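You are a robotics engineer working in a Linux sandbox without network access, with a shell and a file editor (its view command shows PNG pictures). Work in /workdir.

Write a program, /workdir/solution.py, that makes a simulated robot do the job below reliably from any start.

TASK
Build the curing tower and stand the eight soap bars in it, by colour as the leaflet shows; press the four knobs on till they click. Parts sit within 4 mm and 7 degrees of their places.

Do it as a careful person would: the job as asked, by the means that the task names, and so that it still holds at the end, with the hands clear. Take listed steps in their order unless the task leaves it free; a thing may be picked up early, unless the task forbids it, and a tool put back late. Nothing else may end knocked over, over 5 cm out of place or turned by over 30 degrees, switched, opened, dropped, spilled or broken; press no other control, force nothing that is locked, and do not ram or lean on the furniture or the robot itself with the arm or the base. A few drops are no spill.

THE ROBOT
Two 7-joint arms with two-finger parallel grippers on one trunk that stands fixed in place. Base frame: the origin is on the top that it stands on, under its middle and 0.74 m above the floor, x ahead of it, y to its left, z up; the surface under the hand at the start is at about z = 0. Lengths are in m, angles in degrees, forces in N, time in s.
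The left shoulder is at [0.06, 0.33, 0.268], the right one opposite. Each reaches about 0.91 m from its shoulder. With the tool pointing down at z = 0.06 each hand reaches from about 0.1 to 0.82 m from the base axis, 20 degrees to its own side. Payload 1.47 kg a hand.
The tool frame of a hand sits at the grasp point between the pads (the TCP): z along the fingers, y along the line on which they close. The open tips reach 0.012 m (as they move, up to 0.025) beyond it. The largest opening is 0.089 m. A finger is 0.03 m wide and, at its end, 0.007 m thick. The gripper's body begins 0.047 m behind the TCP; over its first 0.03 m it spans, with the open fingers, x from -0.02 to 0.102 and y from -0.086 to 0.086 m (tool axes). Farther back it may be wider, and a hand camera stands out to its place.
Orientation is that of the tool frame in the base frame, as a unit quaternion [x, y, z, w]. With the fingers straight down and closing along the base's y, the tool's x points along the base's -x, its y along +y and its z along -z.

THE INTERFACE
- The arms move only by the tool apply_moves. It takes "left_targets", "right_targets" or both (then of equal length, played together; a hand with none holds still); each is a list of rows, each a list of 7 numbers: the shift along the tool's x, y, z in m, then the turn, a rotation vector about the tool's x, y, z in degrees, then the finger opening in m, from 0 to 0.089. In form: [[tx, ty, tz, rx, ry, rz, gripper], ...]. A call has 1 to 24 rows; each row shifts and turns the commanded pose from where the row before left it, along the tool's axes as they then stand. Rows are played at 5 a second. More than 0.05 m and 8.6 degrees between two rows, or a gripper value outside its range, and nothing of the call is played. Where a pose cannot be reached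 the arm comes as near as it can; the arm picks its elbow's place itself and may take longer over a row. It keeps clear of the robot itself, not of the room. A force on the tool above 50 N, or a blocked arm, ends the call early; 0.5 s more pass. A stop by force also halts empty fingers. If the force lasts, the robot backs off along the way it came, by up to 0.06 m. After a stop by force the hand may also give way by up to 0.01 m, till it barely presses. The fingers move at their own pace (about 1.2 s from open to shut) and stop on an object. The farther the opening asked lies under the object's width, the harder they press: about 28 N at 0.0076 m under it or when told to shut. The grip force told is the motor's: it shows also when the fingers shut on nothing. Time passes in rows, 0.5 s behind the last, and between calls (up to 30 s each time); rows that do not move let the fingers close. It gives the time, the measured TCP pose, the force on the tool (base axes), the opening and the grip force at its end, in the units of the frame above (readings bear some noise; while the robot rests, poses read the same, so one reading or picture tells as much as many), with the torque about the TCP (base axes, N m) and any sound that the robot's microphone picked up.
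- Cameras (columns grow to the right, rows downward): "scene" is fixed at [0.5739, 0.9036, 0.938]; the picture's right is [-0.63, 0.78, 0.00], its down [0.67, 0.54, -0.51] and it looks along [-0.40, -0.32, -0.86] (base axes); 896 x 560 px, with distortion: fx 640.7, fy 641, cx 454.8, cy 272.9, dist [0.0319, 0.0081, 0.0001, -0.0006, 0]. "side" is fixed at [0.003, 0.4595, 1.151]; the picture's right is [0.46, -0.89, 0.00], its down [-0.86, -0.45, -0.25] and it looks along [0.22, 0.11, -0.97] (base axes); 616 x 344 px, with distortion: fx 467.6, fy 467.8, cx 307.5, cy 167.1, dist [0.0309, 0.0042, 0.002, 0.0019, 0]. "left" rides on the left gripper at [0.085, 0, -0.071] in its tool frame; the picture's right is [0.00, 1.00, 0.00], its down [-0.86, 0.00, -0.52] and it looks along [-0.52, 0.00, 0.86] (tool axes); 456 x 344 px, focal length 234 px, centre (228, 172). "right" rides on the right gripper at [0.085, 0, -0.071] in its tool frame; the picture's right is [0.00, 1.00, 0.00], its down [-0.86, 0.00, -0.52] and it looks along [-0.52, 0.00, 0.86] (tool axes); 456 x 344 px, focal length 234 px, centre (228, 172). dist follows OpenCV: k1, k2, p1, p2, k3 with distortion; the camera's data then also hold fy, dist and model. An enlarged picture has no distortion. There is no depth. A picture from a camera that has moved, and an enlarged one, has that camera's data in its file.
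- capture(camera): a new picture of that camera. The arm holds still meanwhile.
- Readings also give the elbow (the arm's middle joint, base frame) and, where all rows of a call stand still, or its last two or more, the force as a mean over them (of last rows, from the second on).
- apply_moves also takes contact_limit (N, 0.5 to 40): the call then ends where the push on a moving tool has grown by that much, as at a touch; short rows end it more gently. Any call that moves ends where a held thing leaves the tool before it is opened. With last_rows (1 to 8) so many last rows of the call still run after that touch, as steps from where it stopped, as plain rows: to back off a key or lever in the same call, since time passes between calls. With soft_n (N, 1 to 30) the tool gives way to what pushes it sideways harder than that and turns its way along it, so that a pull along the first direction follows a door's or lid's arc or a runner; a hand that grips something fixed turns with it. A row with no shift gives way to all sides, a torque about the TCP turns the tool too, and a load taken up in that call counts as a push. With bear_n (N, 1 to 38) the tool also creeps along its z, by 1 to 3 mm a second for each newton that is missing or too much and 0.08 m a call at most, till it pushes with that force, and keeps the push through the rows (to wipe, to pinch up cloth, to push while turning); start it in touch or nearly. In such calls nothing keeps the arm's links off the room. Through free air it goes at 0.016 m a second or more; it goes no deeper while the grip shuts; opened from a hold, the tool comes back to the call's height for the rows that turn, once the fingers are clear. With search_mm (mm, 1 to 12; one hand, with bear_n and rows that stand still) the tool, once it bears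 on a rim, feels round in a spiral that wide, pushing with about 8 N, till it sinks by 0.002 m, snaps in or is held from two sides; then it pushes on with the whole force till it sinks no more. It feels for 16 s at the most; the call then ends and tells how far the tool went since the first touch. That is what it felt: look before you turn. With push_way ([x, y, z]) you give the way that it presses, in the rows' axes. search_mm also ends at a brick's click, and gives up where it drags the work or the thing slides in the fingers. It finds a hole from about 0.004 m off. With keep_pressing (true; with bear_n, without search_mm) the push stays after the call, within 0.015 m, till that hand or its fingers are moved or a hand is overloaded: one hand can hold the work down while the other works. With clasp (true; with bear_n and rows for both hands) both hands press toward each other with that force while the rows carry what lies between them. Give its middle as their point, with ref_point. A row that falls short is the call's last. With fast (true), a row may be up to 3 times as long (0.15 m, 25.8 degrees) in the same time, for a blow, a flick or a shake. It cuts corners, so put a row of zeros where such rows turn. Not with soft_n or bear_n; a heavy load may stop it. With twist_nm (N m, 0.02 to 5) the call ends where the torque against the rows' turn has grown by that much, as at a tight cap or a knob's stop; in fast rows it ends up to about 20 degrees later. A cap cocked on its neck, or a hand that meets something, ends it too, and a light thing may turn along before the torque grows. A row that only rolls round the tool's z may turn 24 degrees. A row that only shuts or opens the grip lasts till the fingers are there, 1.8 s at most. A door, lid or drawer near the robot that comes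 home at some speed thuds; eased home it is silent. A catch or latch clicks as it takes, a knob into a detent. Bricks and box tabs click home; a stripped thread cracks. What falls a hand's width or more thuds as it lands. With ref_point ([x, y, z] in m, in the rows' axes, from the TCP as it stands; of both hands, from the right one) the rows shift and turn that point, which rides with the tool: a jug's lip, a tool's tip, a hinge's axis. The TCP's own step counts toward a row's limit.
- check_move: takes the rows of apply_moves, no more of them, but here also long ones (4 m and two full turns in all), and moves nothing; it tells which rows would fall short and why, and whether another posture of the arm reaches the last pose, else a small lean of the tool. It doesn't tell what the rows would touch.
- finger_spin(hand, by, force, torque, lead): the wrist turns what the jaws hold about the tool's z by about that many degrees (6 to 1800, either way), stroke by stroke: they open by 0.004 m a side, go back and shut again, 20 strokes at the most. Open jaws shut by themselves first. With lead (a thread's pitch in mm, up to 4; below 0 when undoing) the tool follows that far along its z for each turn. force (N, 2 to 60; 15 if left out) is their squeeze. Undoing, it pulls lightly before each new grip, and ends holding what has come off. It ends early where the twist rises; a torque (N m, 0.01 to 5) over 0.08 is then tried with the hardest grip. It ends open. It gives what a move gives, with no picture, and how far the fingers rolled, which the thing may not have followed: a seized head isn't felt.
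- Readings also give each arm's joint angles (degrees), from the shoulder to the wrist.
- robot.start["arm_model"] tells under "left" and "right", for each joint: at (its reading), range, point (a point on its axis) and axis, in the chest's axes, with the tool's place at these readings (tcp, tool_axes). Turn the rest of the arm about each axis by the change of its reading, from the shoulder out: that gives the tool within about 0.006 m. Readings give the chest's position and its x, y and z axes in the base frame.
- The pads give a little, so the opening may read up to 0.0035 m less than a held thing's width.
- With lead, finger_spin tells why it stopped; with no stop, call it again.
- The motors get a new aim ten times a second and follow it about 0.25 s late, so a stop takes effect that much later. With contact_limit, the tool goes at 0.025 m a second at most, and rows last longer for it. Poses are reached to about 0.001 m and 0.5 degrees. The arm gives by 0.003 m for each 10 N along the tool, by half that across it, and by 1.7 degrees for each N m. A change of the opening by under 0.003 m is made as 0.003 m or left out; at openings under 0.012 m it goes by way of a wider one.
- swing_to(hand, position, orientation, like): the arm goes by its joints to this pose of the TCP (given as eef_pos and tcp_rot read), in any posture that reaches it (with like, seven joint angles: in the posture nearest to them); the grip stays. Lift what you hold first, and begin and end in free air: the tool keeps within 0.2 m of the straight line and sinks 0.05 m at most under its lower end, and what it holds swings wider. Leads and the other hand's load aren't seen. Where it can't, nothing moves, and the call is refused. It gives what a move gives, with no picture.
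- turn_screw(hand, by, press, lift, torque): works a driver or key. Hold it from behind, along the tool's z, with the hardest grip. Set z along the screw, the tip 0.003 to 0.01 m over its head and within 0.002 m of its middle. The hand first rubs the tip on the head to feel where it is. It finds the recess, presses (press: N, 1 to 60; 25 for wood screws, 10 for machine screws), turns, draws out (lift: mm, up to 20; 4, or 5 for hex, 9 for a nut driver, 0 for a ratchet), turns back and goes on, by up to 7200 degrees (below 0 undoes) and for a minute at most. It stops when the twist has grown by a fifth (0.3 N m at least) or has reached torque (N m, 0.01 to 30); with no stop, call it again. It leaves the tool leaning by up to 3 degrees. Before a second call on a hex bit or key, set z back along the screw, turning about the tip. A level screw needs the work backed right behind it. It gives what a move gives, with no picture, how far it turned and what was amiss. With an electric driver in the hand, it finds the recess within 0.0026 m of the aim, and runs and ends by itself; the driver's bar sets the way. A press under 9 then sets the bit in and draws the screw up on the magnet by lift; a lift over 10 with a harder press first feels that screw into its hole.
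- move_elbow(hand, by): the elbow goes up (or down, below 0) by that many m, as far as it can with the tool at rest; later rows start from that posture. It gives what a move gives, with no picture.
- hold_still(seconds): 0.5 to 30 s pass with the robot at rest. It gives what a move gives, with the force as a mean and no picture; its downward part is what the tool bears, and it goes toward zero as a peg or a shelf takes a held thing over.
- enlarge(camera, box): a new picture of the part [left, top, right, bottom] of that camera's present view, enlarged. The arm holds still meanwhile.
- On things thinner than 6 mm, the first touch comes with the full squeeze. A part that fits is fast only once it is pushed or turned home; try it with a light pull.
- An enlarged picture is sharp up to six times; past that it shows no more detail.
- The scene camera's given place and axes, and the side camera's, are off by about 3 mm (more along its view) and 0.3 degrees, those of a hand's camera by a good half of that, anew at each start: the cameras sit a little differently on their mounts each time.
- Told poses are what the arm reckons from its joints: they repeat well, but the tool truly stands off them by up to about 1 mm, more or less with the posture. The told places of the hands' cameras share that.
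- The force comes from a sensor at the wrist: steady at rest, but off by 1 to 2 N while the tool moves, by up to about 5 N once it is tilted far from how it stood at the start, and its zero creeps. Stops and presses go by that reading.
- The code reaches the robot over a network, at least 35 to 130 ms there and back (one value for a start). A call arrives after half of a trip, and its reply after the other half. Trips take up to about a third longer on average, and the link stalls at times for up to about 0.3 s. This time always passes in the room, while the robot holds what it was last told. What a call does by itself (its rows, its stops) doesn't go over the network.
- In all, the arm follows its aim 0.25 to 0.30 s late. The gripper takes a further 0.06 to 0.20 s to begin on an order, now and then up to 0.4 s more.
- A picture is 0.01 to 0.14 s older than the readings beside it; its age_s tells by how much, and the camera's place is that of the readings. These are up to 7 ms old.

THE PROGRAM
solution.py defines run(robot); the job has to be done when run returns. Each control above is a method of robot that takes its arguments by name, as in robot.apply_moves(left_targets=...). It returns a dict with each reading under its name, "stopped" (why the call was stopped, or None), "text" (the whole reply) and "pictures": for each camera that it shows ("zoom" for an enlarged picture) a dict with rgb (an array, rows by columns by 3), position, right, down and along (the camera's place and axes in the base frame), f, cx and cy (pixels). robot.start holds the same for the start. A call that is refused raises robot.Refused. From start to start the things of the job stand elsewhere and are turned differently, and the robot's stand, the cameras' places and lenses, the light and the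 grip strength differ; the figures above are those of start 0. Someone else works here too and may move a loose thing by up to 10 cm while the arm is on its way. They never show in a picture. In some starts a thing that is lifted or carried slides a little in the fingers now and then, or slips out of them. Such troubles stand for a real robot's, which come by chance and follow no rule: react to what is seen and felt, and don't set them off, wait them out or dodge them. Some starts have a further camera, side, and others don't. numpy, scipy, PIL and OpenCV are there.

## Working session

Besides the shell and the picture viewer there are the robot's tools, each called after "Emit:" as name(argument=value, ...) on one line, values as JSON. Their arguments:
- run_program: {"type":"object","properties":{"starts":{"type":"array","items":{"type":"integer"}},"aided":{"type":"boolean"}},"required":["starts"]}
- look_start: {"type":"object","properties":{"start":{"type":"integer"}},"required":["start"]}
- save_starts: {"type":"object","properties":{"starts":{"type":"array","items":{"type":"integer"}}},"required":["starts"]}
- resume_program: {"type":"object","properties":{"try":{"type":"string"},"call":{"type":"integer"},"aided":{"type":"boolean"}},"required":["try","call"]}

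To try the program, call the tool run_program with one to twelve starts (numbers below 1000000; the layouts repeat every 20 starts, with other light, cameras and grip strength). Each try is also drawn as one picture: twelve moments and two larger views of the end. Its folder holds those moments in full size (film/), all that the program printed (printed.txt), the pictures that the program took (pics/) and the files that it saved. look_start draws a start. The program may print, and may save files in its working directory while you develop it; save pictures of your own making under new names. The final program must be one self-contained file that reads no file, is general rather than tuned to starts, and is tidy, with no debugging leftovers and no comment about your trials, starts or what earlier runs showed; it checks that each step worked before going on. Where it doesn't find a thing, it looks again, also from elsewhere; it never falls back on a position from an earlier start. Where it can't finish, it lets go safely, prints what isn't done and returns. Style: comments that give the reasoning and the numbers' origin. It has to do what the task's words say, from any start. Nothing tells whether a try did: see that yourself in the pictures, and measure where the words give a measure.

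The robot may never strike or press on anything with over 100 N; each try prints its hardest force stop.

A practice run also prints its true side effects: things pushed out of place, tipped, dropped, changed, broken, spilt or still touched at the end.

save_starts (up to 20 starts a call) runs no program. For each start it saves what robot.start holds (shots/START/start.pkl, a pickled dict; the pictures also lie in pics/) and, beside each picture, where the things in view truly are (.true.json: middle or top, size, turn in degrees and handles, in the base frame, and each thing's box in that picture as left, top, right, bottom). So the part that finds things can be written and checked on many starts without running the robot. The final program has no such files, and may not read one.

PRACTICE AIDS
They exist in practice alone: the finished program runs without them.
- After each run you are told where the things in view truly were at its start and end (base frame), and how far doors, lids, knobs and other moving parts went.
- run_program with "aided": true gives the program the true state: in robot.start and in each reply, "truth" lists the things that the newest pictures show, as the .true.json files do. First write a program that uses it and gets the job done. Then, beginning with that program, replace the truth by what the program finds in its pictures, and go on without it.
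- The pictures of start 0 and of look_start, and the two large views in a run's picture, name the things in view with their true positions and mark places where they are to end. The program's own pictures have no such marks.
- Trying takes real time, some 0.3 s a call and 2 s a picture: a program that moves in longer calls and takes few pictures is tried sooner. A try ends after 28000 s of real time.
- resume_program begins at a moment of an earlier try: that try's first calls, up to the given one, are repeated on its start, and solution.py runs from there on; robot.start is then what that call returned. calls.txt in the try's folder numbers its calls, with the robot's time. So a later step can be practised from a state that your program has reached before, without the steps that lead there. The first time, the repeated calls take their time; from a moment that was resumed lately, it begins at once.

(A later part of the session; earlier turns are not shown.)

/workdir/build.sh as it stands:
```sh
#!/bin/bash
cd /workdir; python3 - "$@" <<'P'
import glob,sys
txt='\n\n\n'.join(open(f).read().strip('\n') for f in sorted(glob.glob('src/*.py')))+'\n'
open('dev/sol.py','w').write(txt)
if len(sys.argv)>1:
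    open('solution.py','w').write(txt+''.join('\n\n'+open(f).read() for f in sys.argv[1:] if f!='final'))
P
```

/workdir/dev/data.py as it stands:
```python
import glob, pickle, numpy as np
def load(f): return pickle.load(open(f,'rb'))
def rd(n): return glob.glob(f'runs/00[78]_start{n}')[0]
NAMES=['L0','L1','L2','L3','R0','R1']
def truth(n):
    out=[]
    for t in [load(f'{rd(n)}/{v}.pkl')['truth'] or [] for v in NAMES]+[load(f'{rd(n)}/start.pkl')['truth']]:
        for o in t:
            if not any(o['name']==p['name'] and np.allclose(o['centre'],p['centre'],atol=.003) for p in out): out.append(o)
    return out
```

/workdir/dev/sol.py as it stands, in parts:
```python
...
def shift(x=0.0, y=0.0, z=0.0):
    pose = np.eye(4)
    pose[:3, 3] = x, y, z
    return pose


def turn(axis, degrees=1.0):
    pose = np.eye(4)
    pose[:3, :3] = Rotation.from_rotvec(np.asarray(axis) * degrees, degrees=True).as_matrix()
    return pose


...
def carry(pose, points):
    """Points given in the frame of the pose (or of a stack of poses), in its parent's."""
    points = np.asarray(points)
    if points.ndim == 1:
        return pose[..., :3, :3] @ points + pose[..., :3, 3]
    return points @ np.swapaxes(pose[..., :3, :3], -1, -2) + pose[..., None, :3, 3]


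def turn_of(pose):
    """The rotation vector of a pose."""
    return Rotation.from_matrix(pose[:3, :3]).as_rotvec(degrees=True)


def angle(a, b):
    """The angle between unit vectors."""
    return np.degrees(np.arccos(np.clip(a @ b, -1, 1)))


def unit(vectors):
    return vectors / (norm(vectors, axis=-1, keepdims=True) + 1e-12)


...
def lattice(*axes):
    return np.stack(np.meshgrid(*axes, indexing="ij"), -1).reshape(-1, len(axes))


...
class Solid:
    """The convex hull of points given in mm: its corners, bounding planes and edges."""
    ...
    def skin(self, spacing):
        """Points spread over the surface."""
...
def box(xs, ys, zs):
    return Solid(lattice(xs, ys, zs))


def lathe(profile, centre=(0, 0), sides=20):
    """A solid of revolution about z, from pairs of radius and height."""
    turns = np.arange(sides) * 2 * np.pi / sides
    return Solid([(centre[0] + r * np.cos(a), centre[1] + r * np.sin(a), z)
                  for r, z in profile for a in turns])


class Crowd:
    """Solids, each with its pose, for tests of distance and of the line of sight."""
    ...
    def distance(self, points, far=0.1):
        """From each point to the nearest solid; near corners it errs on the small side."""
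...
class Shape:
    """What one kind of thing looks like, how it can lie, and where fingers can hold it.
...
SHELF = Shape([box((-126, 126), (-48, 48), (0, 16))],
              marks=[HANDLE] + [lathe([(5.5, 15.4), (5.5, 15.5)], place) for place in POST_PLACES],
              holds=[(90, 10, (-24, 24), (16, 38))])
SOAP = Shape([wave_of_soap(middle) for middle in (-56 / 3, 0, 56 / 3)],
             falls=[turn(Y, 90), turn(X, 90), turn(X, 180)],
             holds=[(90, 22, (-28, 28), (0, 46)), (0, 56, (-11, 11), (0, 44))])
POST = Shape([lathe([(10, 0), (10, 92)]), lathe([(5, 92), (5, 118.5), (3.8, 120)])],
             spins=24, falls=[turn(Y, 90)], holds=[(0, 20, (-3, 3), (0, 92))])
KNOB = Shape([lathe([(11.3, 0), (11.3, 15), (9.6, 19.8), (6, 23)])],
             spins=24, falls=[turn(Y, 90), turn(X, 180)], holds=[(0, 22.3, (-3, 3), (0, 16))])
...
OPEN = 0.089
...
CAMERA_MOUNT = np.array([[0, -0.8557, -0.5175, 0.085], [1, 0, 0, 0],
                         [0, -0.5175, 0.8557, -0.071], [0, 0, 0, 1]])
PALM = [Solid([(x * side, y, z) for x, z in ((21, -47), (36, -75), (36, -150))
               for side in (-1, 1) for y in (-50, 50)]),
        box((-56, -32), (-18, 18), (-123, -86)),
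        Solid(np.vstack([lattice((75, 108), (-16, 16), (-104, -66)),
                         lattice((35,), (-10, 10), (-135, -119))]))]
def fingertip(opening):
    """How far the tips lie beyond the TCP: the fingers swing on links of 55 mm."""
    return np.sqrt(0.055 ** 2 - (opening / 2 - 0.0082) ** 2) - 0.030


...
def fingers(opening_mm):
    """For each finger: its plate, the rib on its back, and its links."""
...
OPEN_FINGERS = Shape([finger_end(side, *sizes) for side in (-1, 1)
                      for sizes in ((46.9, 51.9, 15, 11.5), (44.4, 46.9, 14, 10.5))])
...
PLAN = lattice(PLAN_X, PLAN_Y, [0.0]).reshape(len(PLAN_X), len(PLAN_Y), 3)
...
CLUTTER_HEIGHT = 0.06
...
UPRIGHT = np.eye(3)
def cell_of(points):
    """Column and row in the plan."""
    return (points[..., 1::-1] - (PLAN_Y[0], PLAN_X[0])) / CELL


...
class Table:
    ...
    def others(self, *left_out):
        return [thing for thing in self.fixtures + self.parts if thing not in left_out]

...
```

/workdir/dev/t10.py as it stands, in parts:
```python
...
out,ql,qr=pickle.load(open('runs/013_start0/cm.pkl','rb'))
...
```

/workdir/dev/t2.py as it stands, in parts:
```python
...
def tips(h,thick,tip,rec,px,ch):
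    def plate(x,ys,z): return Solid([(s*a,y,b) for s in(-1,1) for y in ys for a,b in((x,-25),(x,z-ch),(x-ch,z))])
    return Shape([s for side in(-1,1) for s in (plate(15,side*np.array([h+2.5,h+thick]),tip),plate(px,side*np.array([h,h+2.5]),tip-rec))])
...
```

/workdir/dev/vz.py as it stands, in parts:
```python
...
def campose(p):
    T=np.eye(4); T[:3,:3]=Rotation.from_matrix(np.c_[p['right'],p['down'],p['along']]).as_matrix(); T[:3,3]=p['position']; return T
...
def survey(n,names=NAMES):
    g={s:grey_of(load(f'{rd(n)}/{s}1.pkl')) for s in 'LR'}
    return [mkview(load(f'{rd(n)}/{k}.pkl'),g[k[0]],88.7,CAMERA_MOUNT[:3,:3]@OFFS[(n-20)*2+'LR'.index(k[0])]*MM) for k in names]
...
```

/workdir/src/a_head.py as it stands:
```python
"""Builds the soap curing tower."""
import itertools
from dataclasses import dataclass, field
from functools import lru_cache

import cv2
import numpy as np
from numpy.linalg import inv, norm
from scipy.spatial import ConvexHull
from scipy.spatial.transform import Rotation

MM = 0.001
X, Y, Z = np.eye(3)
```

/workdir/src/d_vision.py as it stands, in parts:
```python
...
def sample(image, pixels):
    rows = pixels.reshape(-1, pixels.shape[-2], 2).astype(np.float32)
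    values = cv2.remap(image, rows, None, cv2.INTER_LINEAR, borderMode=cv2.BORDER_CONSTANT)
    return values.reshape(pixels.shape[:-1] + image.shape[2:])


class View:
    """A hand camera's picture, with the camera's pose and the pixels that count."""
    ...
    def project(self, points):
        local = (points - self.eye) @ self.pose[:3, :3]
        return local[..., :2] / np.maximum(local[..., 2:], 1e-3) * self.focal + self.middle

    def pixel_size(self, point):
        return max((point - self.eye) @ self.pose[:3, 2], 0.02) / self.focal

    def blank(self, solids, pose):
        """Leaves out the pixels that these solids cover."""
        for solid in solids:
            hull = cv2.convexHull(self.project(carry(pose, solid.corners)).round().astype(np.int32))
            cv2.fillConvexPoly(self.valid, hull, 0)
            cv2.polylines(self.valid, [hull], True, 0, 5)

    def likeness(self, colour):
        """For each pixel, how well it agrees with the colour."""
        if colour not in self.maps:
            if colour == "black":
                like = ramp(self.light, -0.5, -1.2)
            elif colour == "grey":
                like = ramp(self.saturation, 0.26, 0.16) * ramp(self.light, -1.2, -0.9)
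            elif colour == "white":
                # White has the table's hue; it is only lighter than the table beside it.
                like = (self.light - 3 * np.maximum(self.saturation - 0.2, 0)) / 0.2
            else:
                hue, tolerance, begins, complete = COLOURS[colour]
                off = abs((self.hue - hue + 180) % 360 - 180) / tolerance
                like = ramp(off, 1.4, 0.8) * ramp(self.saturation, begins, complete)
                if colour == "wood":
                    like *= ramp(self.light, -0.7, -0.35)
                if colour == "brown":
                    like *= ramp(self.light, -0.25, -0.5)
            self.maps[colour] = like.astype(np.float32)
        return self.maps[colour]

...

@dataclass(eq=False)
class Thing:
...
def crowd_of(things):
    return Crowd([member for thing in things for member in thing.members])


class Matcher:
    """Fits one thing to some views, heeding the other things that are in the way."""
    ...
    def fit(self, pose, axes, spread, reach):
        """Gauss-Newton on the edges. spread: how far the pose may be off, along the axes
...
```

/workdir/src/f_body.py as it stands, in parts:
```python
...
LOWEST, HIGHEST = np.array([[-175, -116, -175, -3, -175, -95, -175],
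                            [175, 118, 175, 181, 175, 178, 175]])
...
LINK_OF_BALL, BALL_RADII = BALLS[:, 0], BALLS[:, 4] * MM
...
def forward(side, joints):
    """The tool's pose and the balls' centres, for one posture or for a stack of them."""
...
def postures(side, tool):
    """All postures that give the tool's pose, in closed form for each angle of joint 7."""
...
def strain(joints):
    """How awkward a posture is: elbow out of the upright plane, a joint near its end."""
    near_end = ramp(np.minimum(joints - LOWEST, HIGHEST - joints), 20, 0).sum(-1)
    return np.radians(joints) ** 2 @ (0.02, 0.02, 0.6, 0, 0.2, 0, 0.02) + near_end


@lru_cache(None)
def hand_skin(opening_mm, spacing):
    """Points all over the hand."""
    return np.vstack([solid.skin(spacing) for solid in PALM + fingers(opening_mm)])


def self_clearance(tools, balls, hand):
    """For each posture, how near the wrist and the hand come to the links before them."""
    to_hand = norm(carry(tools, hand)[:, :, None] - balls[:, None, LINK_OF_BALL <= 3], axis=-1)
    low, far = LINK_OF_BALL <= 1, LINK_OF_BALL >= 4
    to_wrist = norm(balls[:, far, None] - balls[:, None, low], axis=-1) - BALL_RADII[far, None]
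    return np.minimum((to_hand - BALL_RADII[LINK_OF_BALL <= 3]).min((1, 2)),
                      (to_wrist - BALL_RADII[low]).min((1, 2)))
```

View /workdir/dev/o.png

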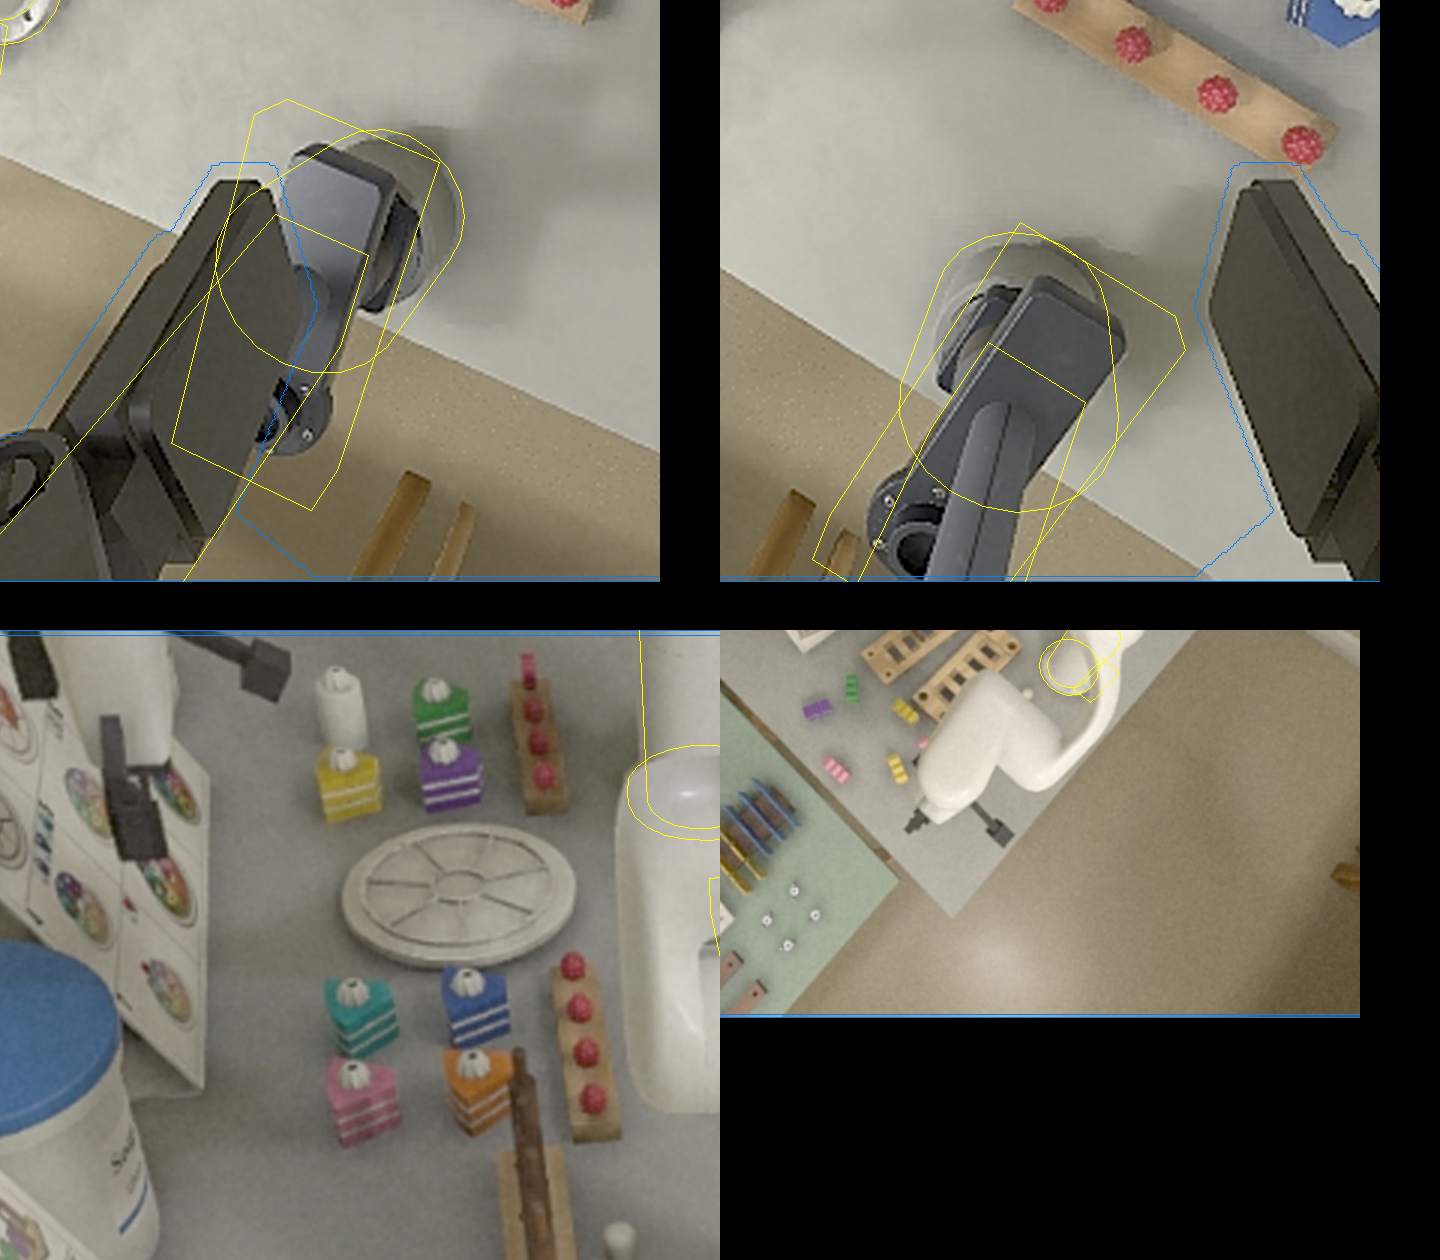

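```bash
cd /workdir; cat > dev/t12.py <<'E'
exec(open('dev/vz.py').read())
V=survey(20)
def ray(v,p): d=np.r_[(np.array(p)-.5-v.middle)/v.focal,1]; return v.eye,unit(v.pose[:3,:3]@d)
def tri(a,b):
    R=[ray(V[4],(a[0]/3+40,a[1]/3+150)),ray(V[5],((b[0]-720)/3+150,b[1]/3+150))]
    A=sum(np.eye(3)-np.outer(d,d) for e,d in R); x=np.linalg.solve(A,sum((np.eye(3)-np.outer(d,d))@e for e,d in R)); return x*1000,[round(norm(np.cross(x-e,d))*1000,1) for e,d in R]
for nm,a,b in(('fl',(300,152),(1048,287)),('fr',(385,185),(1122,335)),('rear',(285,415),(915,550)),('root',(300,295),(1005,425)),('bolt',(303,388),(938,493)),('bracket',(378,312),(945,385))): print(nm,*tri(a,b))
E
python3 dev/t12.py
cat >> dev/t10.py <<'E'
for (side,T,t),r in zip(out[:260],rows):
    if min(r[2:6])>.019 and not r[1] or 0<min(r[2:4])<.024 and r[1] and r[3]<r[2]:
        H=carry(T,hand); i=cols.distance(H).argmin(); print(r[1],np.array(r[2:])*[1e3,1e3,1e3,1e3,1],'p',(T[:3,3]-[.06,.33,0])*1000,'z',T[2,2].round(2),'pt',hand[i]*1000,(H[i]-[.06,.33,0])*1000,t[-60:-25])
E
python3 dev/t10.py | tail -28
```

```text
fl [ 74.9   20.58 106.95] [np.float64(0.8), np.float64(0.8)]
fr [ 70.14 -24.2   97.38] [np.float64(0.1), np.float64(0.1)]
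rear [-107.12   -4.     87.21] [np.float64(3.7), np.float64(3.7)]
root [ -2.35  -0.59 106.67] [np.float64(1.8), np.float64(1.8)]
bolt [-93.54  -4.18  67.49] [np.float64(3.1), np.float64(3.1)]
bracket [-126.38   -0.37  -68.88] [np.float64(4.1), np.float64(4.1)]
   mast ok: [-22, -19, -14, -13, -12, -11, -11, -11, -11, -11, -10, -9, -9, -8] fail: [-36, -34, -28, -28, -27, -26, -25, -25, -20, -18, -18, -17, -17, -12]
   other ok: [] fail: []
   no ik []
left/mast
   self ok: [32] fail: []
   col ok: [] fail: []
   mast ok: [-14, -11, -7, -5, -3, -1, 2, 10, 11, 11, 12, 15, 15, 19] fail: [-44, -43, -37, -36, -27, -25, -23, -21, -19, -12, -11, -11, -8, -3]
   other ok: [3, 18] fail: [-37, -29, -1]
   no ik []
True [ 23.183  22.707  58.887 309.499   6.91 ] p [-104.712 -166.503   52.   ] z -0.97 pt [ 108.  -16. -104.] [-17.389 -67.236 124.504] 0 degrees; another posture of the a
False [ 56.003  27.104  28.298 270.059   3.402] p [ 88.358 -88.194  28.   ] z -0.87 pt [  9.    -31.     16.291] [ 67.344 -60.383  18.391] ol turned by [11.0, 23.0, 15.0] deg
False [ 44.355  24.741  98.    396.472   2.228] p [-143.497  -15.133  100.   ] z -0.87 pt [-9.    31.    16.291] [-109.741  -23.828   90.391] ool turned by [12.0, -7.0, 5.0] deg
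True [ 24.369  23.334  98.    371.88    2.766] p [122.699  50.419 100.   ] z -0.87 pt [108.  16. -66.] [ 65.085  25.913 211.158] 
False [ 21.688  19.268  98.    321.611   8.524] p [169.623  43.565  28.   ] z -0.97 pt [ 108.   16. -104.] [ 59.018 -28.862 100.504] tool turned by [1.0, 15.0, 3.0] deg
True [ 35.818  15.99   98.    356.954   8.212] p [-95.545 -87.606  28.   ] z -1.0 pt [-21.  30. -47.] [-96.08 -50.99  75.  ] 0 degrees; another posture of the a
False [ 38.944  34.396  61.634 310.918   7.786] p [  25.54  -148.353   52.   ] z -0.97 pt [ -7.    68.56 -75.  ] [ 13.327 -79.714 126.256] tool turned by [0.0, 15.0, 0.0] deg
False [ 22.276  21.621  98.    320.543   4.342] p [108.327 -97.044  52.   ] z -0.87 pt [  36.   -50.  -108.8] [ 67.849  -6.574 128.224] ool turned by [12.0, 8.0, -5.0] deg
True [ 72.725   9.561  98.    429.299   3.676] p [-94.618  73.66   52.   ] z -0.87 pt [-15.    -17.     24.291] [-86.011  44.561  38.463] 
False [ 25.18   28.392  98.    195.687   2.263] p [109.819  -1.924 150.   ] z -0.87 pt [  9.    -31.     16.291] [ 75.049  -4.398 140.391] l turned by [-13.0, 22.0, 15.0] deg
False [ 47.757  27.101  98.    393.851   4.008] p [140.758 115.381  28.   ] z -1.0 pt [ 108.  -16. -104.] [ 62.534  39.218 132.   ] ol turned by [-12.0, -9.0, 0.0] deg
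False [ 28.931  28.371  98.    263.78    2.713] p [136.484  25.983  28.   ] z -0.97 pt [ -7.     68.56  -41.709] [74.994 -4.607 70.099] ol turned by [-11.0, 27.0, 8.0] deg
False [ 32.059  31.174  38.32  279.097   8.379] p [ -29.353 -141.687  100.   ] z -1.0 pt [ -7.    68.56 -75.  ] [-28.073 -72.783 175.   ] ool turned by [10.0, 11.0, 0.0] deg
False [ 43.373  42.167  98.    434.772   6.862] p [127.823  96.918 100.   ] z -0.97 pt [ -7.    68.56 -75.  ] [ 63.27   62.013 170.633] l turned by [-15.0, -1.0, -3.0] deg
False [ 47.79   29.369  98.    385.731   4.593] p [-146.179   -5.077  100.   ] z -0.87 pt [  9.    -31.     16.291] [-114.369  -19.333   90.391] ool turned by [1.0, -13.0, 8.0] deg
False [ 40.333  36.091  84.385 348.861   2.982] p [ -42.264 -117.404  100.   ] z -0.87 pt [ -7.     68.56  -41.709] [-65.472 -51.217 139.621] tool turned by [8.0, 12.0, 5.0] deg
True [ 63.148  16.463  21.412 299.231   4.682] p [-98.947 -70.271 100.   ] z -0.87 pt [-15.     17.     24.291] [-99.249 -39.928  86.463] 0 degrees; another posture of the a
False [ 31.908  22.726  98.    401.456   2.19 ] p [-14.234 120.698  28.   ] z -0.97 pt [ 36. -50. -75.] [ -4.812  69.247 109.762] ol turned by [-13.0, -7.0, 4.0] deg
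False [ 28.234  27.907  45.657 291.148   7.664] p [ -13.943 -133.629   28.   ] z -1.0 pt [  36.  -50. -150.] [  3.855 -74.644 178.   ] tool turned by [14.0, 5.0, 0.0] deg
```

```bash
cd /workdir; python3 - <<'E'
s=open('src/e_table.py').read()
a=s.index('MAST ='); b=s.index('CELL =')
s=s[:a]+'''MAST = Shape([lathe([(54, 0), (54, 30), (36, 75)]), box((-132, 76), (-28, 28), (70, 108)),
              Solid(np.vstack([lattice((-20, 20), (-19, 19), (100,)),
                               lattice((-220, -180), (-19, 19), (900,))]))])

'''+s[b:]
open('src/e_table.py','w').write(s)
s=open('dev/t10.py').read(); s=s[:s.index('for (side,T,t),r in zip')]
s+='''
for (side,T,t),r in list(zip(out,rows))[320:]:
    if np.argmin(r[2:6])==2 and (r[4]>.005 and not r[1] or r[4]<.005 and r[1]):
        H=carry(T,hand); i=mast.distance(H).argmin(); print(r[1],round(r[4]*1e3),'pt',hand[i]*1000,(H[i]*1000).round())
'''
open('dev/t10.py','w').write(s)
E
./build.sh; python3 dev/t10.py | tail -n +14
```

```text
right/mast
   self ok: [] fail: [11]
   col ok: [48, 48] fail: []
   mast ok: [-14, -12, -11, -9, -8, -4, -4, -4, -2, -1, -1, -1, 0, 4] fail: [-27, -24, -19, -18, -17, -17, -16, -14, -12, -12, -9, -9, -8, -8]
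   other ok: [] fail: []
   no ik []
left/mast
   self ok: [32] fail: []
   col ok: [48] fail: []
   mast ok: [-15, -7, 4, 5, 7, 13, 14, 18, 19, 19, 24, 26, 26, 27] fail: [-40, -34, -34, -27, -19, -18, -16, -16, -16, -14, -14, -12, -9, 2]
   other ok: [3, 18] fail: [-37, -29, -1, 3]
   no ik []
True -14 pt [ -7.     68.56  -41.709] [61. -2. 94.]
True -9 pt [-36.  50. -75.] [-14.   7. 197.]
True -4 pt [-15.     17.     24.291] [28. 40. 32.]
True -1 pt [ -36.   50. -150.] [-18.  28. 212.]
True -1 pt [-15.     17.    -15.709] [ 70. -26.  71.]
True -1 pt [108.  16. -66.] [ 37. -27.  94.]
True -4 pt [ -36.   50. -150.] [-34.  15. 300.]
True -2 pt [ 108.   16. -104.] [  2.  21. 173.]
True -8 pt [ -7.     68.56  -41.709] [-73. -20.  94.]
True -12 pt [ -36.   50. -125.] [-33.  -5. 261.]
True -11 pt [-36. -50. -75.] [65.  5. 91.]
True -4 pt [108. -16. -66.] [-20.  14. 242.]
True 0 pt [ 91.5 -16.  -66. ] [ -0. -19. 166.]
True 4 pt [-15.    -17.     24.291] [-62.  32.  86.]
True 5 pt [ -7.    -68.56  -41.709] [56. 33. 92.]
True -7 pt [-36.  50. -75.] [51. 21. 91.]
True -15 pt [ 15.    -33.5   -33.354] [60. -7. 85.]
True 4 pt [ -36.   50. -150.] [-28. -23. 250.]
```

```bash
cd /workdir
python3 - <<'E'
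s=open('/workdir/src/a_head.py').read()
s=s.replace('from scipy.spatial import ConvexHull\n','from scipy.spatial import ConvexHull, KDTree\n').replace('dataclass, field','dataclass')
open('/workdir/src/a_head.py','w').write(s)
s=open('/workdir/src/f_body.py').read()
s=s.replace('''@lru_cache(None)
def hand_skin(opening_mm, spacing):
    """Points all over the hand."""
    return np.vstack([solid.skin(spacing) for solid in PALM + fingers(opening_mm)])
''','''@lru_cache(None)
def hand_skin(opening_mm):
    """Points all over the hand, and a finer set on the fingers alone."""
    coarse = np.vstack([solid.skin(0.028) for solid in PALM + fingers(opening_mm)])
    fine = np.vstack([solid.skin(0.008) for solid in fingers(opening_mm)])
    return coarse, fine[fine[:, 2] > -0.035]
''')
open('/workdir/src/f_body.py','w').write(s)
E
cat > src/g_plan.py <<'E'
# ---------------------------------------------------------------- planning
# Margins. check_move reports a clash from 30 mm off a column, 25 mm off the other arm and
# 18 mm off the arm's own links. The others cover the errors of the shapes and of the fits.
OFF_COLUMN, OFF_OTHER_ARM, OFF_SELF = 0.030, 0.028, 0.018
OFF_FINGERS, OFF_PALM, OFF_TRAVEL = 0.002, 0.008, 0.018
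RUNG = 0.03
GREATEST_TILT = 62


@dataclass
class Grip:
    tool: np.ndarray  # in the part's frame
    width: float
    cost: float = 0.0


@dataclass
class Spot:
    """One way to have a held part at a place: its pose, and the arm's posture there."""
    pose: np.ndarray
    joints: np.ndarray
    cost: float


@lru_cache(None)
def grips_of(shape):
    """Ways to hold the shape. Best is a 22 mm deep bite, in line with its middle."""
    found = {}
    for rank, (yaw, width, xs, zs) in enumerate(shape.holds):
        face = lattice(np.linspace(*xs, 15), [0], np.arange(zs[0], zs[1] + 0.1)) * MM
        tip, middle, height = fingertip(width * MM), face.mean(0), np.ptp(zs) * MM
        for pitch, up, depth in itertools.product(range(-180, 180, 15), (0, 0.2, 0.4),
                                                  np.arange(-0.045, 0.02, 0.002)):
            tool = shift(*middle + up * height * Z) @ turn(Y, pitch) @ shift(z=depth - tip)
            local = carry(inv(tool), face)
            # The pads are 28 mm wide and reach from 1 to 38 mm behind the tips.
            touched = local[(abs(local[:, 0]) < 0.014) & (abs(local[:, 2] - tip + 0.0195) < 0.0185)]
            bite = np.ptp(touched[:, 2]) if len(touched) > 0.04 * len(face) else 0
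            if 0.007 < bite < 0.025:
                lever = abs(carry(inv(tool), shape.centre)[0]) + abs(touched[:, 0].mean())
                cost = 0.4 * rank + abs(bite - 0.022) / 0.012 + lever / 0.03
                key = rank, pitch, *(tool[:3, 3] / 0.003).round()
                if key not in found or cost < found[key].cost:
                    found[key] = Grip(turn(Z, yaw) @ tool, width * MM, cost)
    return list(found.values())


def tilt_cost(tools):
    tilt = angle(tools[..., :3, 2], -Z)
    return np.where(tilt < GREATEST_TILT, (tilt / 35) ** 2, np.inf)


class Room:
    """Where one arm may be, given the table as it is known and the other arm's posture."""

    def __init__(self, arm, other_joints):
        table, other = arm.table, arm.other
        self.arm, self.side, self.to_clutter = arm, arm.side, table.to_clutter
        self.solids = Crowd([member for thing in table.others(arm.load) for member in thing.members]
                            + [(solid, np.eye(4)) for solid in table.no_go])
        self.columns = crowd_of(table.fixtures[:2])
        tool, balls = forward(other.side, other_joints)
        # The other arm's balls differ little in size, so all are taken as the largest.
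        self.other = KDTree(np.vstack([balls, carry(tool, hand_skin(89)[0] * (0.4, 0.4, 1))]))

    def distance(self, points):
        height = points[..., 2]
        cells = np.clip(cell_of(points), 0, np.subtract(self.to_clutter.shape[::-1], 1))
        to_clutter = sample(self.to_clutter, cells.reshape(-1, *cells.shape[-2:]))
        to_clutter = np.maximum(to_clutter.reshape(height.shape), height - CLUTTER_HEIGHT)
        return np.minimum(np.minimum(height - MM, to_clutter), self.solids.distance(points, 0.07))

    def hand_fits(self, tools, opening):
        """Whether the hand can come straight down to each of these poses."""
        coarse, fine = hand_skin(round(opening / MM))
        fits = np.ones(len(tools), bool)
        for lift in (0, 0.01, 0.025, 0.05):
            for solids, points, margin in ((self.columns, coarse, OFF_COLUMN),
                                           (self, coarse[coarse[:, 2] < -0.035], OFF_PALM),
                                           (self, fine, OFF_FINGERS)):
                if fits.any():
                    fits[fits] = solids.distance(carry(tools[fits], points) + lift * Z).min(1) > margin
        return fits

    def arm_fits(self, joints, opening):
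        """Whether each posture keeps the links clear, and the hand off the robot."""
        tools, balls = forward(self.side, joints)
        hand, outer = hand_skin(round(opening / MM))[0], LINK_OF_BALL >= 2
        points = np.concatenate([balls[:, outer], carry(tools, hand)], 1)
        radii = np.r_[BALL_RADII[outer], np.zeros(len(hand))]
        to_other = self.other.query(points, distance_upper_bound=0.15)[0] - BALL_RADII.max()
        return ((self_clearance(tools, balls, hand) > OFF_SELF)
                & (self.columns.distance(points) - radii > OFF_COLUMN).all(1)
                & (to_other - radii > OFF_OTHER_ARM - 0.006).all(1)
                & (self.distance(points)[:, :outer.sum()] - BALL_RADII[outer] > OFF_PALM).all(1))

    def is_free(self, joints, slack=0.0):
        """Whether the arm may swing through all these postures, with what it holds. It keeps
        above the height of loose things everywhere, as they may have been moved."""
        points = hand_skin(round(self.arm.width / MM))[0]
        if self.arm.load:
            points = np.vstack([points, carry(inv(self.arm.grip.tool), self.arm.load.shape.skin)])
        points = carry(forward(self.side, joints)[0], points)
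        room = min(self.distance(points).min(), points[..., 2].min() - CLUTTER_HEIGHT)
        return room > OFF_TRAVEL + slack and self.arm_fits(joints, self.arm.width).all()

    def ladder(self, joints, opening, rungs=7):
        """The postures that the arm passes as the tool rises, as far as they are clear."""
        tool, ladder = forward(self.side, joints)[0], [joints]
        for rung in range(1, rungs + 1):
            options = postures(self.side, shift(z=rung * RUNG) @ tool)
            options = options[np.argsort(norm(options - ladder[-1], axis=1))[:6]]
            options = options[abs(options - ladder[-1]).max(1) < 25]
            options = options[self.arm_fits(options, opening)] if len(options) else options
            if not len(options):
                break
            ladder.append(options[0])
        return ladder

    def postures_for(self, tools, opening):
        """Clear postures for any of these poses, the easiest first: cost, index and joints."""
        pool = []
        for index, tool in enumerate(tools):
            joints = postures(self.side, tool)
            costs = strain(joints) + abs(joints - self.arm.joints).max(1, initial=0) / 400
            joints, costs = joints[np.argsort(costs)], np.sort(costs)
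            unlike = np.unique((joints / 25).round(), axis=0, return_index=True)[1]
            pool += [(costs[i], index, joints[i]) for i in unlike if costs[i] < 6]
        pool.sort(key=lambda entry: entry[0])
        for first in range(0, len(pool), 40):
            batch = pool[first:first + 40]
            yield from itertools.compress(batch, self.arm_fits(np.array([e[2] for e in batch]), opening))

    def spot(self, poses, grip, gap):
        """The easiest way to hold a part at one of these poses, with the fingers opened by
        the gap on either side, and to rise from there."""
        opening = grip.width + 2 * gap
        poses = poses[np.isfinite(tilt_cost(poses @ grip.tool))]
        poses = poses[self.hand_fits(poses @ grip.tool, opening)]
        tools, refused = poses @ grip.tool, []
        for cost, index, joints in itertools.islice(self.postures_for(tools, opening), 20):
            if index not in refused and len(self.ladder(joints, opening, 4)) > 4:
                if self.arm.can_reach(tools[index], opening):
                    return Spot(poses[index], joints, cost + tilt_cost(tools[index]))
                refused.append(index)
        return None

    def route(self, goal):
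        """Postures for a swing from over the present pose to over the goal, as low as it can
        be, and round about if need be."""
        ladders = [[rung for rung in self.ladder(end, self.arm.width) if self.is_free(rung[None])]
                   for end in (self.arm.joints, goal)]
        if not all(ladders):
            return None
        for level in np.arange(0, 0.5, RUNG):
            ends = [next((rung for rung in ladder if forward(self.side, rung)[0][2, 3] > level),
                         ladder[-1]) for ladder in ladders]
            if self.line_is_free(*ends):
                return ends
        return self.detour(*ends)

    def line_is_free(self, start, end):
        return self.is_free(np.linspace(start, end, 2 + int(abs(end - start).max() / 2.5)))

    def detour(self, start, end):
        """Grows trees of free lines from both ends to random postures, until they meet."""
        trees = [[start]], [[end]]
        for spread in np.linspace(8, 60, 400):
            via = start + (end - start) * self.arm.random.uniform(0.1, 0.9)
            via = np.clip(via + self.arm.random.normal(0, spread, 7), LOWEST + 10, HIGHEST - 10)
            if not self.is_free(via[None], slack=0.01):
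                continue
            reached = []
            for tree in trees:
                nearest = min(tree, key=lambda path: norm(path[-1] - via) + 40 * len(path))
                if self.line_is_free(nearest[-1], via):
                    tree.append(nearest + [via])
                    reached.append(tree[-1])
            if len(reached) == 2:
                return reached[0] + reached[1][-2::-1]
        return None
E
cat > src/h_arm.py <<'E'
# ---------------------------------------------------------------- moving
DOWN = turn(Y, 180)
# Out of the way, high over each end of the table.
PARKED = {"left": np.array([-87.0, -15, 0, 113, 0, 82, 0]),
          "right": np.array([-45.0, -15, 0, 113, 0, 82, 0])}


class Mishap(Exception):
    """Something went wrong that a new look and another try may put right."""


def camera_poses(target, distance, bearings, leans=(14,)):
    """Tool poses from which the camera looks at the target. A bearing is the way on the
    table that runs down the picture; the view leans that way from the vertical."""
    return [shift(*target) @ turn(Z, bearing + 90) @ turn(X, 180 - lean) @ shift(z=-distance)
            @ inv(CAMERA_MOUNT) for bearing in bearings for lean in leans]


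class Arm:
    """One arm with its hand and camera."""

    def __init__(self, robot, side, table):
        self.robot, self.side, self.table, self.other = robot, side, table, None
        self.load = self.grip = self.grey = None
        self.mount, self.opening, self.sounds = CAMERA_MOUNT, OPEN, []
        self.random = np.random.default_rng(0)
        self.read(robot.start)
        self.aim = self.tool

    def read(self, reply):
        self.tool = shift(*reply[f"{self.side}_eef_pos"])
        self.tool[:3, :3] = Rotation.from_quat(reply[f"{self.side}_tcp_rot"]).as_matrix()
        self.joints = np.array(reply[f"{self.side}_joint angles"])
        self.width = reply[f"{self.side}_grip_width"]
        self.sounds.append(str(reply.get("heard")))
        if self.load:
            self.load.pose = self.tool @ inv(self.grip.tool)
            if self.width < self.grip.width - 0.005:
                self.table.lose(self.load)
                self.load, self.aim = None, self.tool
                raise Mishap("the part slipped out of the fingers")

    def rows_to(self, tool, opening, count):
        """Equal rows that lead in a straight line from the commanded pose to this one."""
        change = inv(self.aim) @ tool
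        rotation = turn_of(change) / count
        return [[*map(float, change[:3, 3] / count @ turn(rotation, k)[:3, :3]),
                 *map(float, rotation), float(opening)] for k in range(count)]

    def can_reach(self, tool, opening):
        text = self.robot.check_move(**{f"{self.side}_targets": self.rows_to(tool, opening, 1)})["text"]
        return "is in reach" in text or "another posture of the arm reaches" in text

    def move(self, tool=None, opening=None, still=0, **options):
        """Moves in a straight line, then stands for some rows. Tells whether it was stopped."""
        tool = self.aim if tool is None else tool
        self.opening = self.opening if opening is None else opening
        change = inv(self.aim) @ tool
        count = int(max(norm(change[:3, 3]) / 0.02, norm(turn_of(change)) / 6)) + 1
        rows = self.rows_to(tool, self.opening, count) + [[0] * 6 + [float(self.opening)]] * still
        reply = self.robot.apply_moves(**{f"{self.side}_targets": rows}, **options)
        self.aim = tool
        self.read(reply)
        if reply["stopped"] or "bear_n" in options:
            self.aim = self.tool
        elif norm((self.tool - tool)[:3, 3]) > 0.006:
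            raise Mishap("the arm fell short of its aim")
        return bool(reply["stopped"])

    def rise(self, height):
        self.move(shift(z=height) @ self.aim)

    def swing(self, joints):
        """Goes by the joints, in pieces so short that swing_to has no choice of way."""
        line = np.linspace(self.joints, joints, 20)
        length = norm(np.diff(forward(self.side, line)[0][:, :3, 3], axis=0), axis=1).sum()
        count = int(max(length / 0.3, abs(joints - self.joints).max() / 120)) + 1
        for posture in np.linspace(self.joints, joints, count + 1)[1:]:
            tool = forward(self.side, posture)[0]
            try:
                reply = self.robot.swing_to(
                    hand=self.side, position=tool[:3, 3].tolist(), like=posture.tolist(),
                    orientation=Rotation.from_matrix(tool[:3, :3]).as_quat().tolist())
            except self.robot.Refused as refusal:
                raise Mishap(f"a swing was refused: {refusal}") from None
            self.aim = tool
            self.read(reply)
            if reply["stopped"]:
                self.aim = self.tool
                raise Mishap(f"a swing was stopped: {reply['stopped']}")

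    def travel(self, goal):
        """Rises, and swings to somewhere over the pose of the goal posture."""
        route = Room(self, self.other.joints).route(goal)
        if route is None:
            raise Mishap("there is no free way")
        height = forward(self.side, route[0])[0][2, 3] - self.tool[2, 3]
        if height > RUNG / 2:
            self.rise(height)
        for joints in route[1:]:
            self.swing(joints)

    def park(self):
        if abs(self.joints - PARKED[self.side]).max() > 20:
            self.travel(PARKED[self.side])

    def look_from(self, tools):
        """A view from the easiest of these poses, or None if none can be reached."""
        room = Room(self, self.other.joints)
        for _, index, joints in room.postures_for(tools, self.width):
            if room.is_free(joints[None]):
                self.travel(joints)
                if self.tool[2, 3] > tools[index][2, 3] + RUNG / 2:
                    self.move(tools[index])
                return self.look()
        return None

    def look(self):
        # The readings must be those of the arm at rest. The camera's axes are told more
        # finely than the tool's.
        self.read(self.robot.hold_still(seconds=0.5))
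        picture = self.robot.capture(camera=self.side)["pictures"][self.side]
        axes = np.transpose([picture[axis] for axis in ("right", "down", "along")])
        self.tool[:3, :3] = Rotation.from_matrix(axes @ CAMERA_MOUNT[:3, :3].T).as_matrix()
        if self.grey is None:
            self.gauge_camera(picture)
        view = View(picture, self.tool @ self.mount, self.grey)
        view.blank(fingers(round(self.width / MM)), self.tool)
        for arm in (self, self.other):
            view.blank_balls(forward(arm.side, arm.joints)[1], BALL_RADII)
        return view

    def gauge_camera(self, picture):
        """From a picture of the table and the open fingers: the table's colour in this
        camera, and how far the camera sits off its given place."""
        view = View(picture, self.tool @ CAMERA_MOUNT, (1, 1, 1))
        view.blank(fingers(89), self.tool)
        pixels = view.project(PLAN[::3, ::3][abs(PLAN[::3, ::3] - (0.2, 0.2, 0)).max(2) < 0.3])
        colours = sample(view.rgb, pixels)[sample(view.valid, pixels) > 0.99]
        self.grey = np.median(colours, 0)
        for tolerance in (0.2, 0.1, 0.1):
            ratios = np.log(colours / self.grey + 0.01)
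            self.grey = np.median(colours[(np.ptp(ratios, axis=1) < tolerance)
                                          & (abs(ratios.mean(1)) < 0.5)], 0)
        matcher = Matcher(Thing(OPEN_FINGERS, "black"), [View(picture, CAMERA_MOUNT, self.grey)])
        seen_at = np.eye(4)
        for reach in (0.005, 0.001):
            seen_at = matcher.fit(seen_at, UPRIGHT, (5, 5, 5, 0.01, 0.01, 0.01), reach)
        self.mount = shift(*-seen_at[:3, 3]) @ CAMERA_MOUNT
E
python3 - <<'E'
s=open('/workdir/src/d_vision.py').read()
s=s.replace('''    def likeness(self, colour):''','''    def blank_balls(self, centres, radii):
        for centre, radius in zip(centres, radii):
            if (centre - self.eye) @ self.pose[:3, 2] > 1.5 * radius:
                cv2.circle(self.valid, self.project(centre).astype(int).tolist(),
                           int(radius / self.pixel_size(centre)), 0, -1)

    def likeness(self, colour):''')
open('/workdir/src/d_vision.py','w').write(s)
E
./build.sh; cat > dev/t13.py <<'E'
exec(open('dev/vz.py').read())
import time
for sh in(SOAP,POST,KNOB,SHELF):
    t=time.time(); G=grips_of(sh); print(len(G),time.time()-t)
    for g in sorted(G,key=lambda g:g.cost+tilt_cost(g.tool))[:8]: print('  ',round(g.cost,2),g.width,g.tool[:3,3]*1000,angle(g.tool[:3,2],-Z).round())
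T=camera_poses((.2,.64,0),.43,[-120])[0]; print(T@CAMERA_MOUNT, campose(load(rd(20)+'/L0.pkl')))
for s in PARKED: print(forward(s,PARKED[s])[0])
print([len(x) for x in hand_skin(30)])
E
python3 dev/t13.py
```

```text
868 0.4367220401763916
   0.0 0.022 [ 0.    0.   47.33] 0.0
   0.08 0.022 [ 0.    0.   46.13] 0.0
   0.25 0.022 [ 0.    0.   50.13] 0.0
   0.09 0.022 [ 0.    7.75 51.91] 15.0
   0.09 0.022 [-0.   -7.75 51.91] 15.0
   0.15 0.022 [ 0.    7.23 49.98] 15.0
   0.15 0.022 [-0.   -7.23 49.98] 15.0
   0.4 0.056 [ 0.    0.   42.31] 0.0
441 0.3529825210571289
   0.08 0.02 [ 0.    0.   92.37] 0.0
   0.08 0.02 [ 0.    0.   94.77] 0.0
   0.25 0.02 [ 0.    0.   90.37] 0.0
   0.42 0.02 [ 0.    0.   98.37] 0.0
   0.24 0.02 [ 7.76  0.   93.35] 15.0
   0.24 0.02 [-7.76  0.   93.35] 15.0
   0.24 0.02 [ 3.1   0.   94.36] 15.0
   0.24 0.02 [-3.1   0.   94.36] 15.0
344 0.19292306900024414
   0.5 0.0223 [ 0.    0.   23.92] 0.0
   0.5 0.0223 [ 0.    0.   21.92] 0.0
   0.5 0.0223 [ 0.    0.   17.92] 0.0
   0.5 0.0223 [ 0.    0.   15.92] 0.0
   0.45 0.0223 [ 2.05  0.   18.85] 15.0
   0.45 0.0223 [-2.05  0.   18.85] 15.0
   0.45 0.0223 [ 3.09  0.   19.51] 15.0
   0.45 0.0223 [ 2.05  0.   15.65] 15.0
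383 0.2814905643463135
   0.0 0.01 [ 0.    0.   38.91] 0.0
   0.0 0.01 [ 0.    0.   36.91] 0.0
   0.0 0.01 [ 0.    0.   32.91] 0.0
   0.08 0.01 [ 0.    0.   40.91] 0.0
   0.33 0.01 [ 0.    0.   43.71] 0.0
   0.24 0.01 [ 0.    3.08 42.9 ] 15.0
   0.24 0.01 [-0.   -3.08 42.9 ] 15.0
   0.28 0.01 [ 0.    4.63 44.3 ] 15.0
[[ 0.87 -0.49 -0.12  0.25]
 [-0.5  -0.84 -0.21  0.73]
 [ 0.    0.24 -0.97  0.42]
 [ 0.    0.    0.    1.  ]] [[ 0.87 -0.49 -0.11  0.25]
 [-0.5  -0.85 -0.18  0.72]
 [-0.01  0.22 -0.98  0.42]
 [ 0.    0.    0.    1.  ]]
[[ 0.05  1.   -0.    0.08]
 [ 1.   -0.05 -0.    0.73]
 [-0.    0.   -1.    0.35]
 [ 0.    0.    0.    1.  ]]
[[ 0.71 -0.71 -0.    0.34]
 [-0.71 -0.71  0.   -0.61]
 [-0.    0.   -1.    0.35]
 [ 0.    0.    0.    1.  ]]
[214, 356]
```

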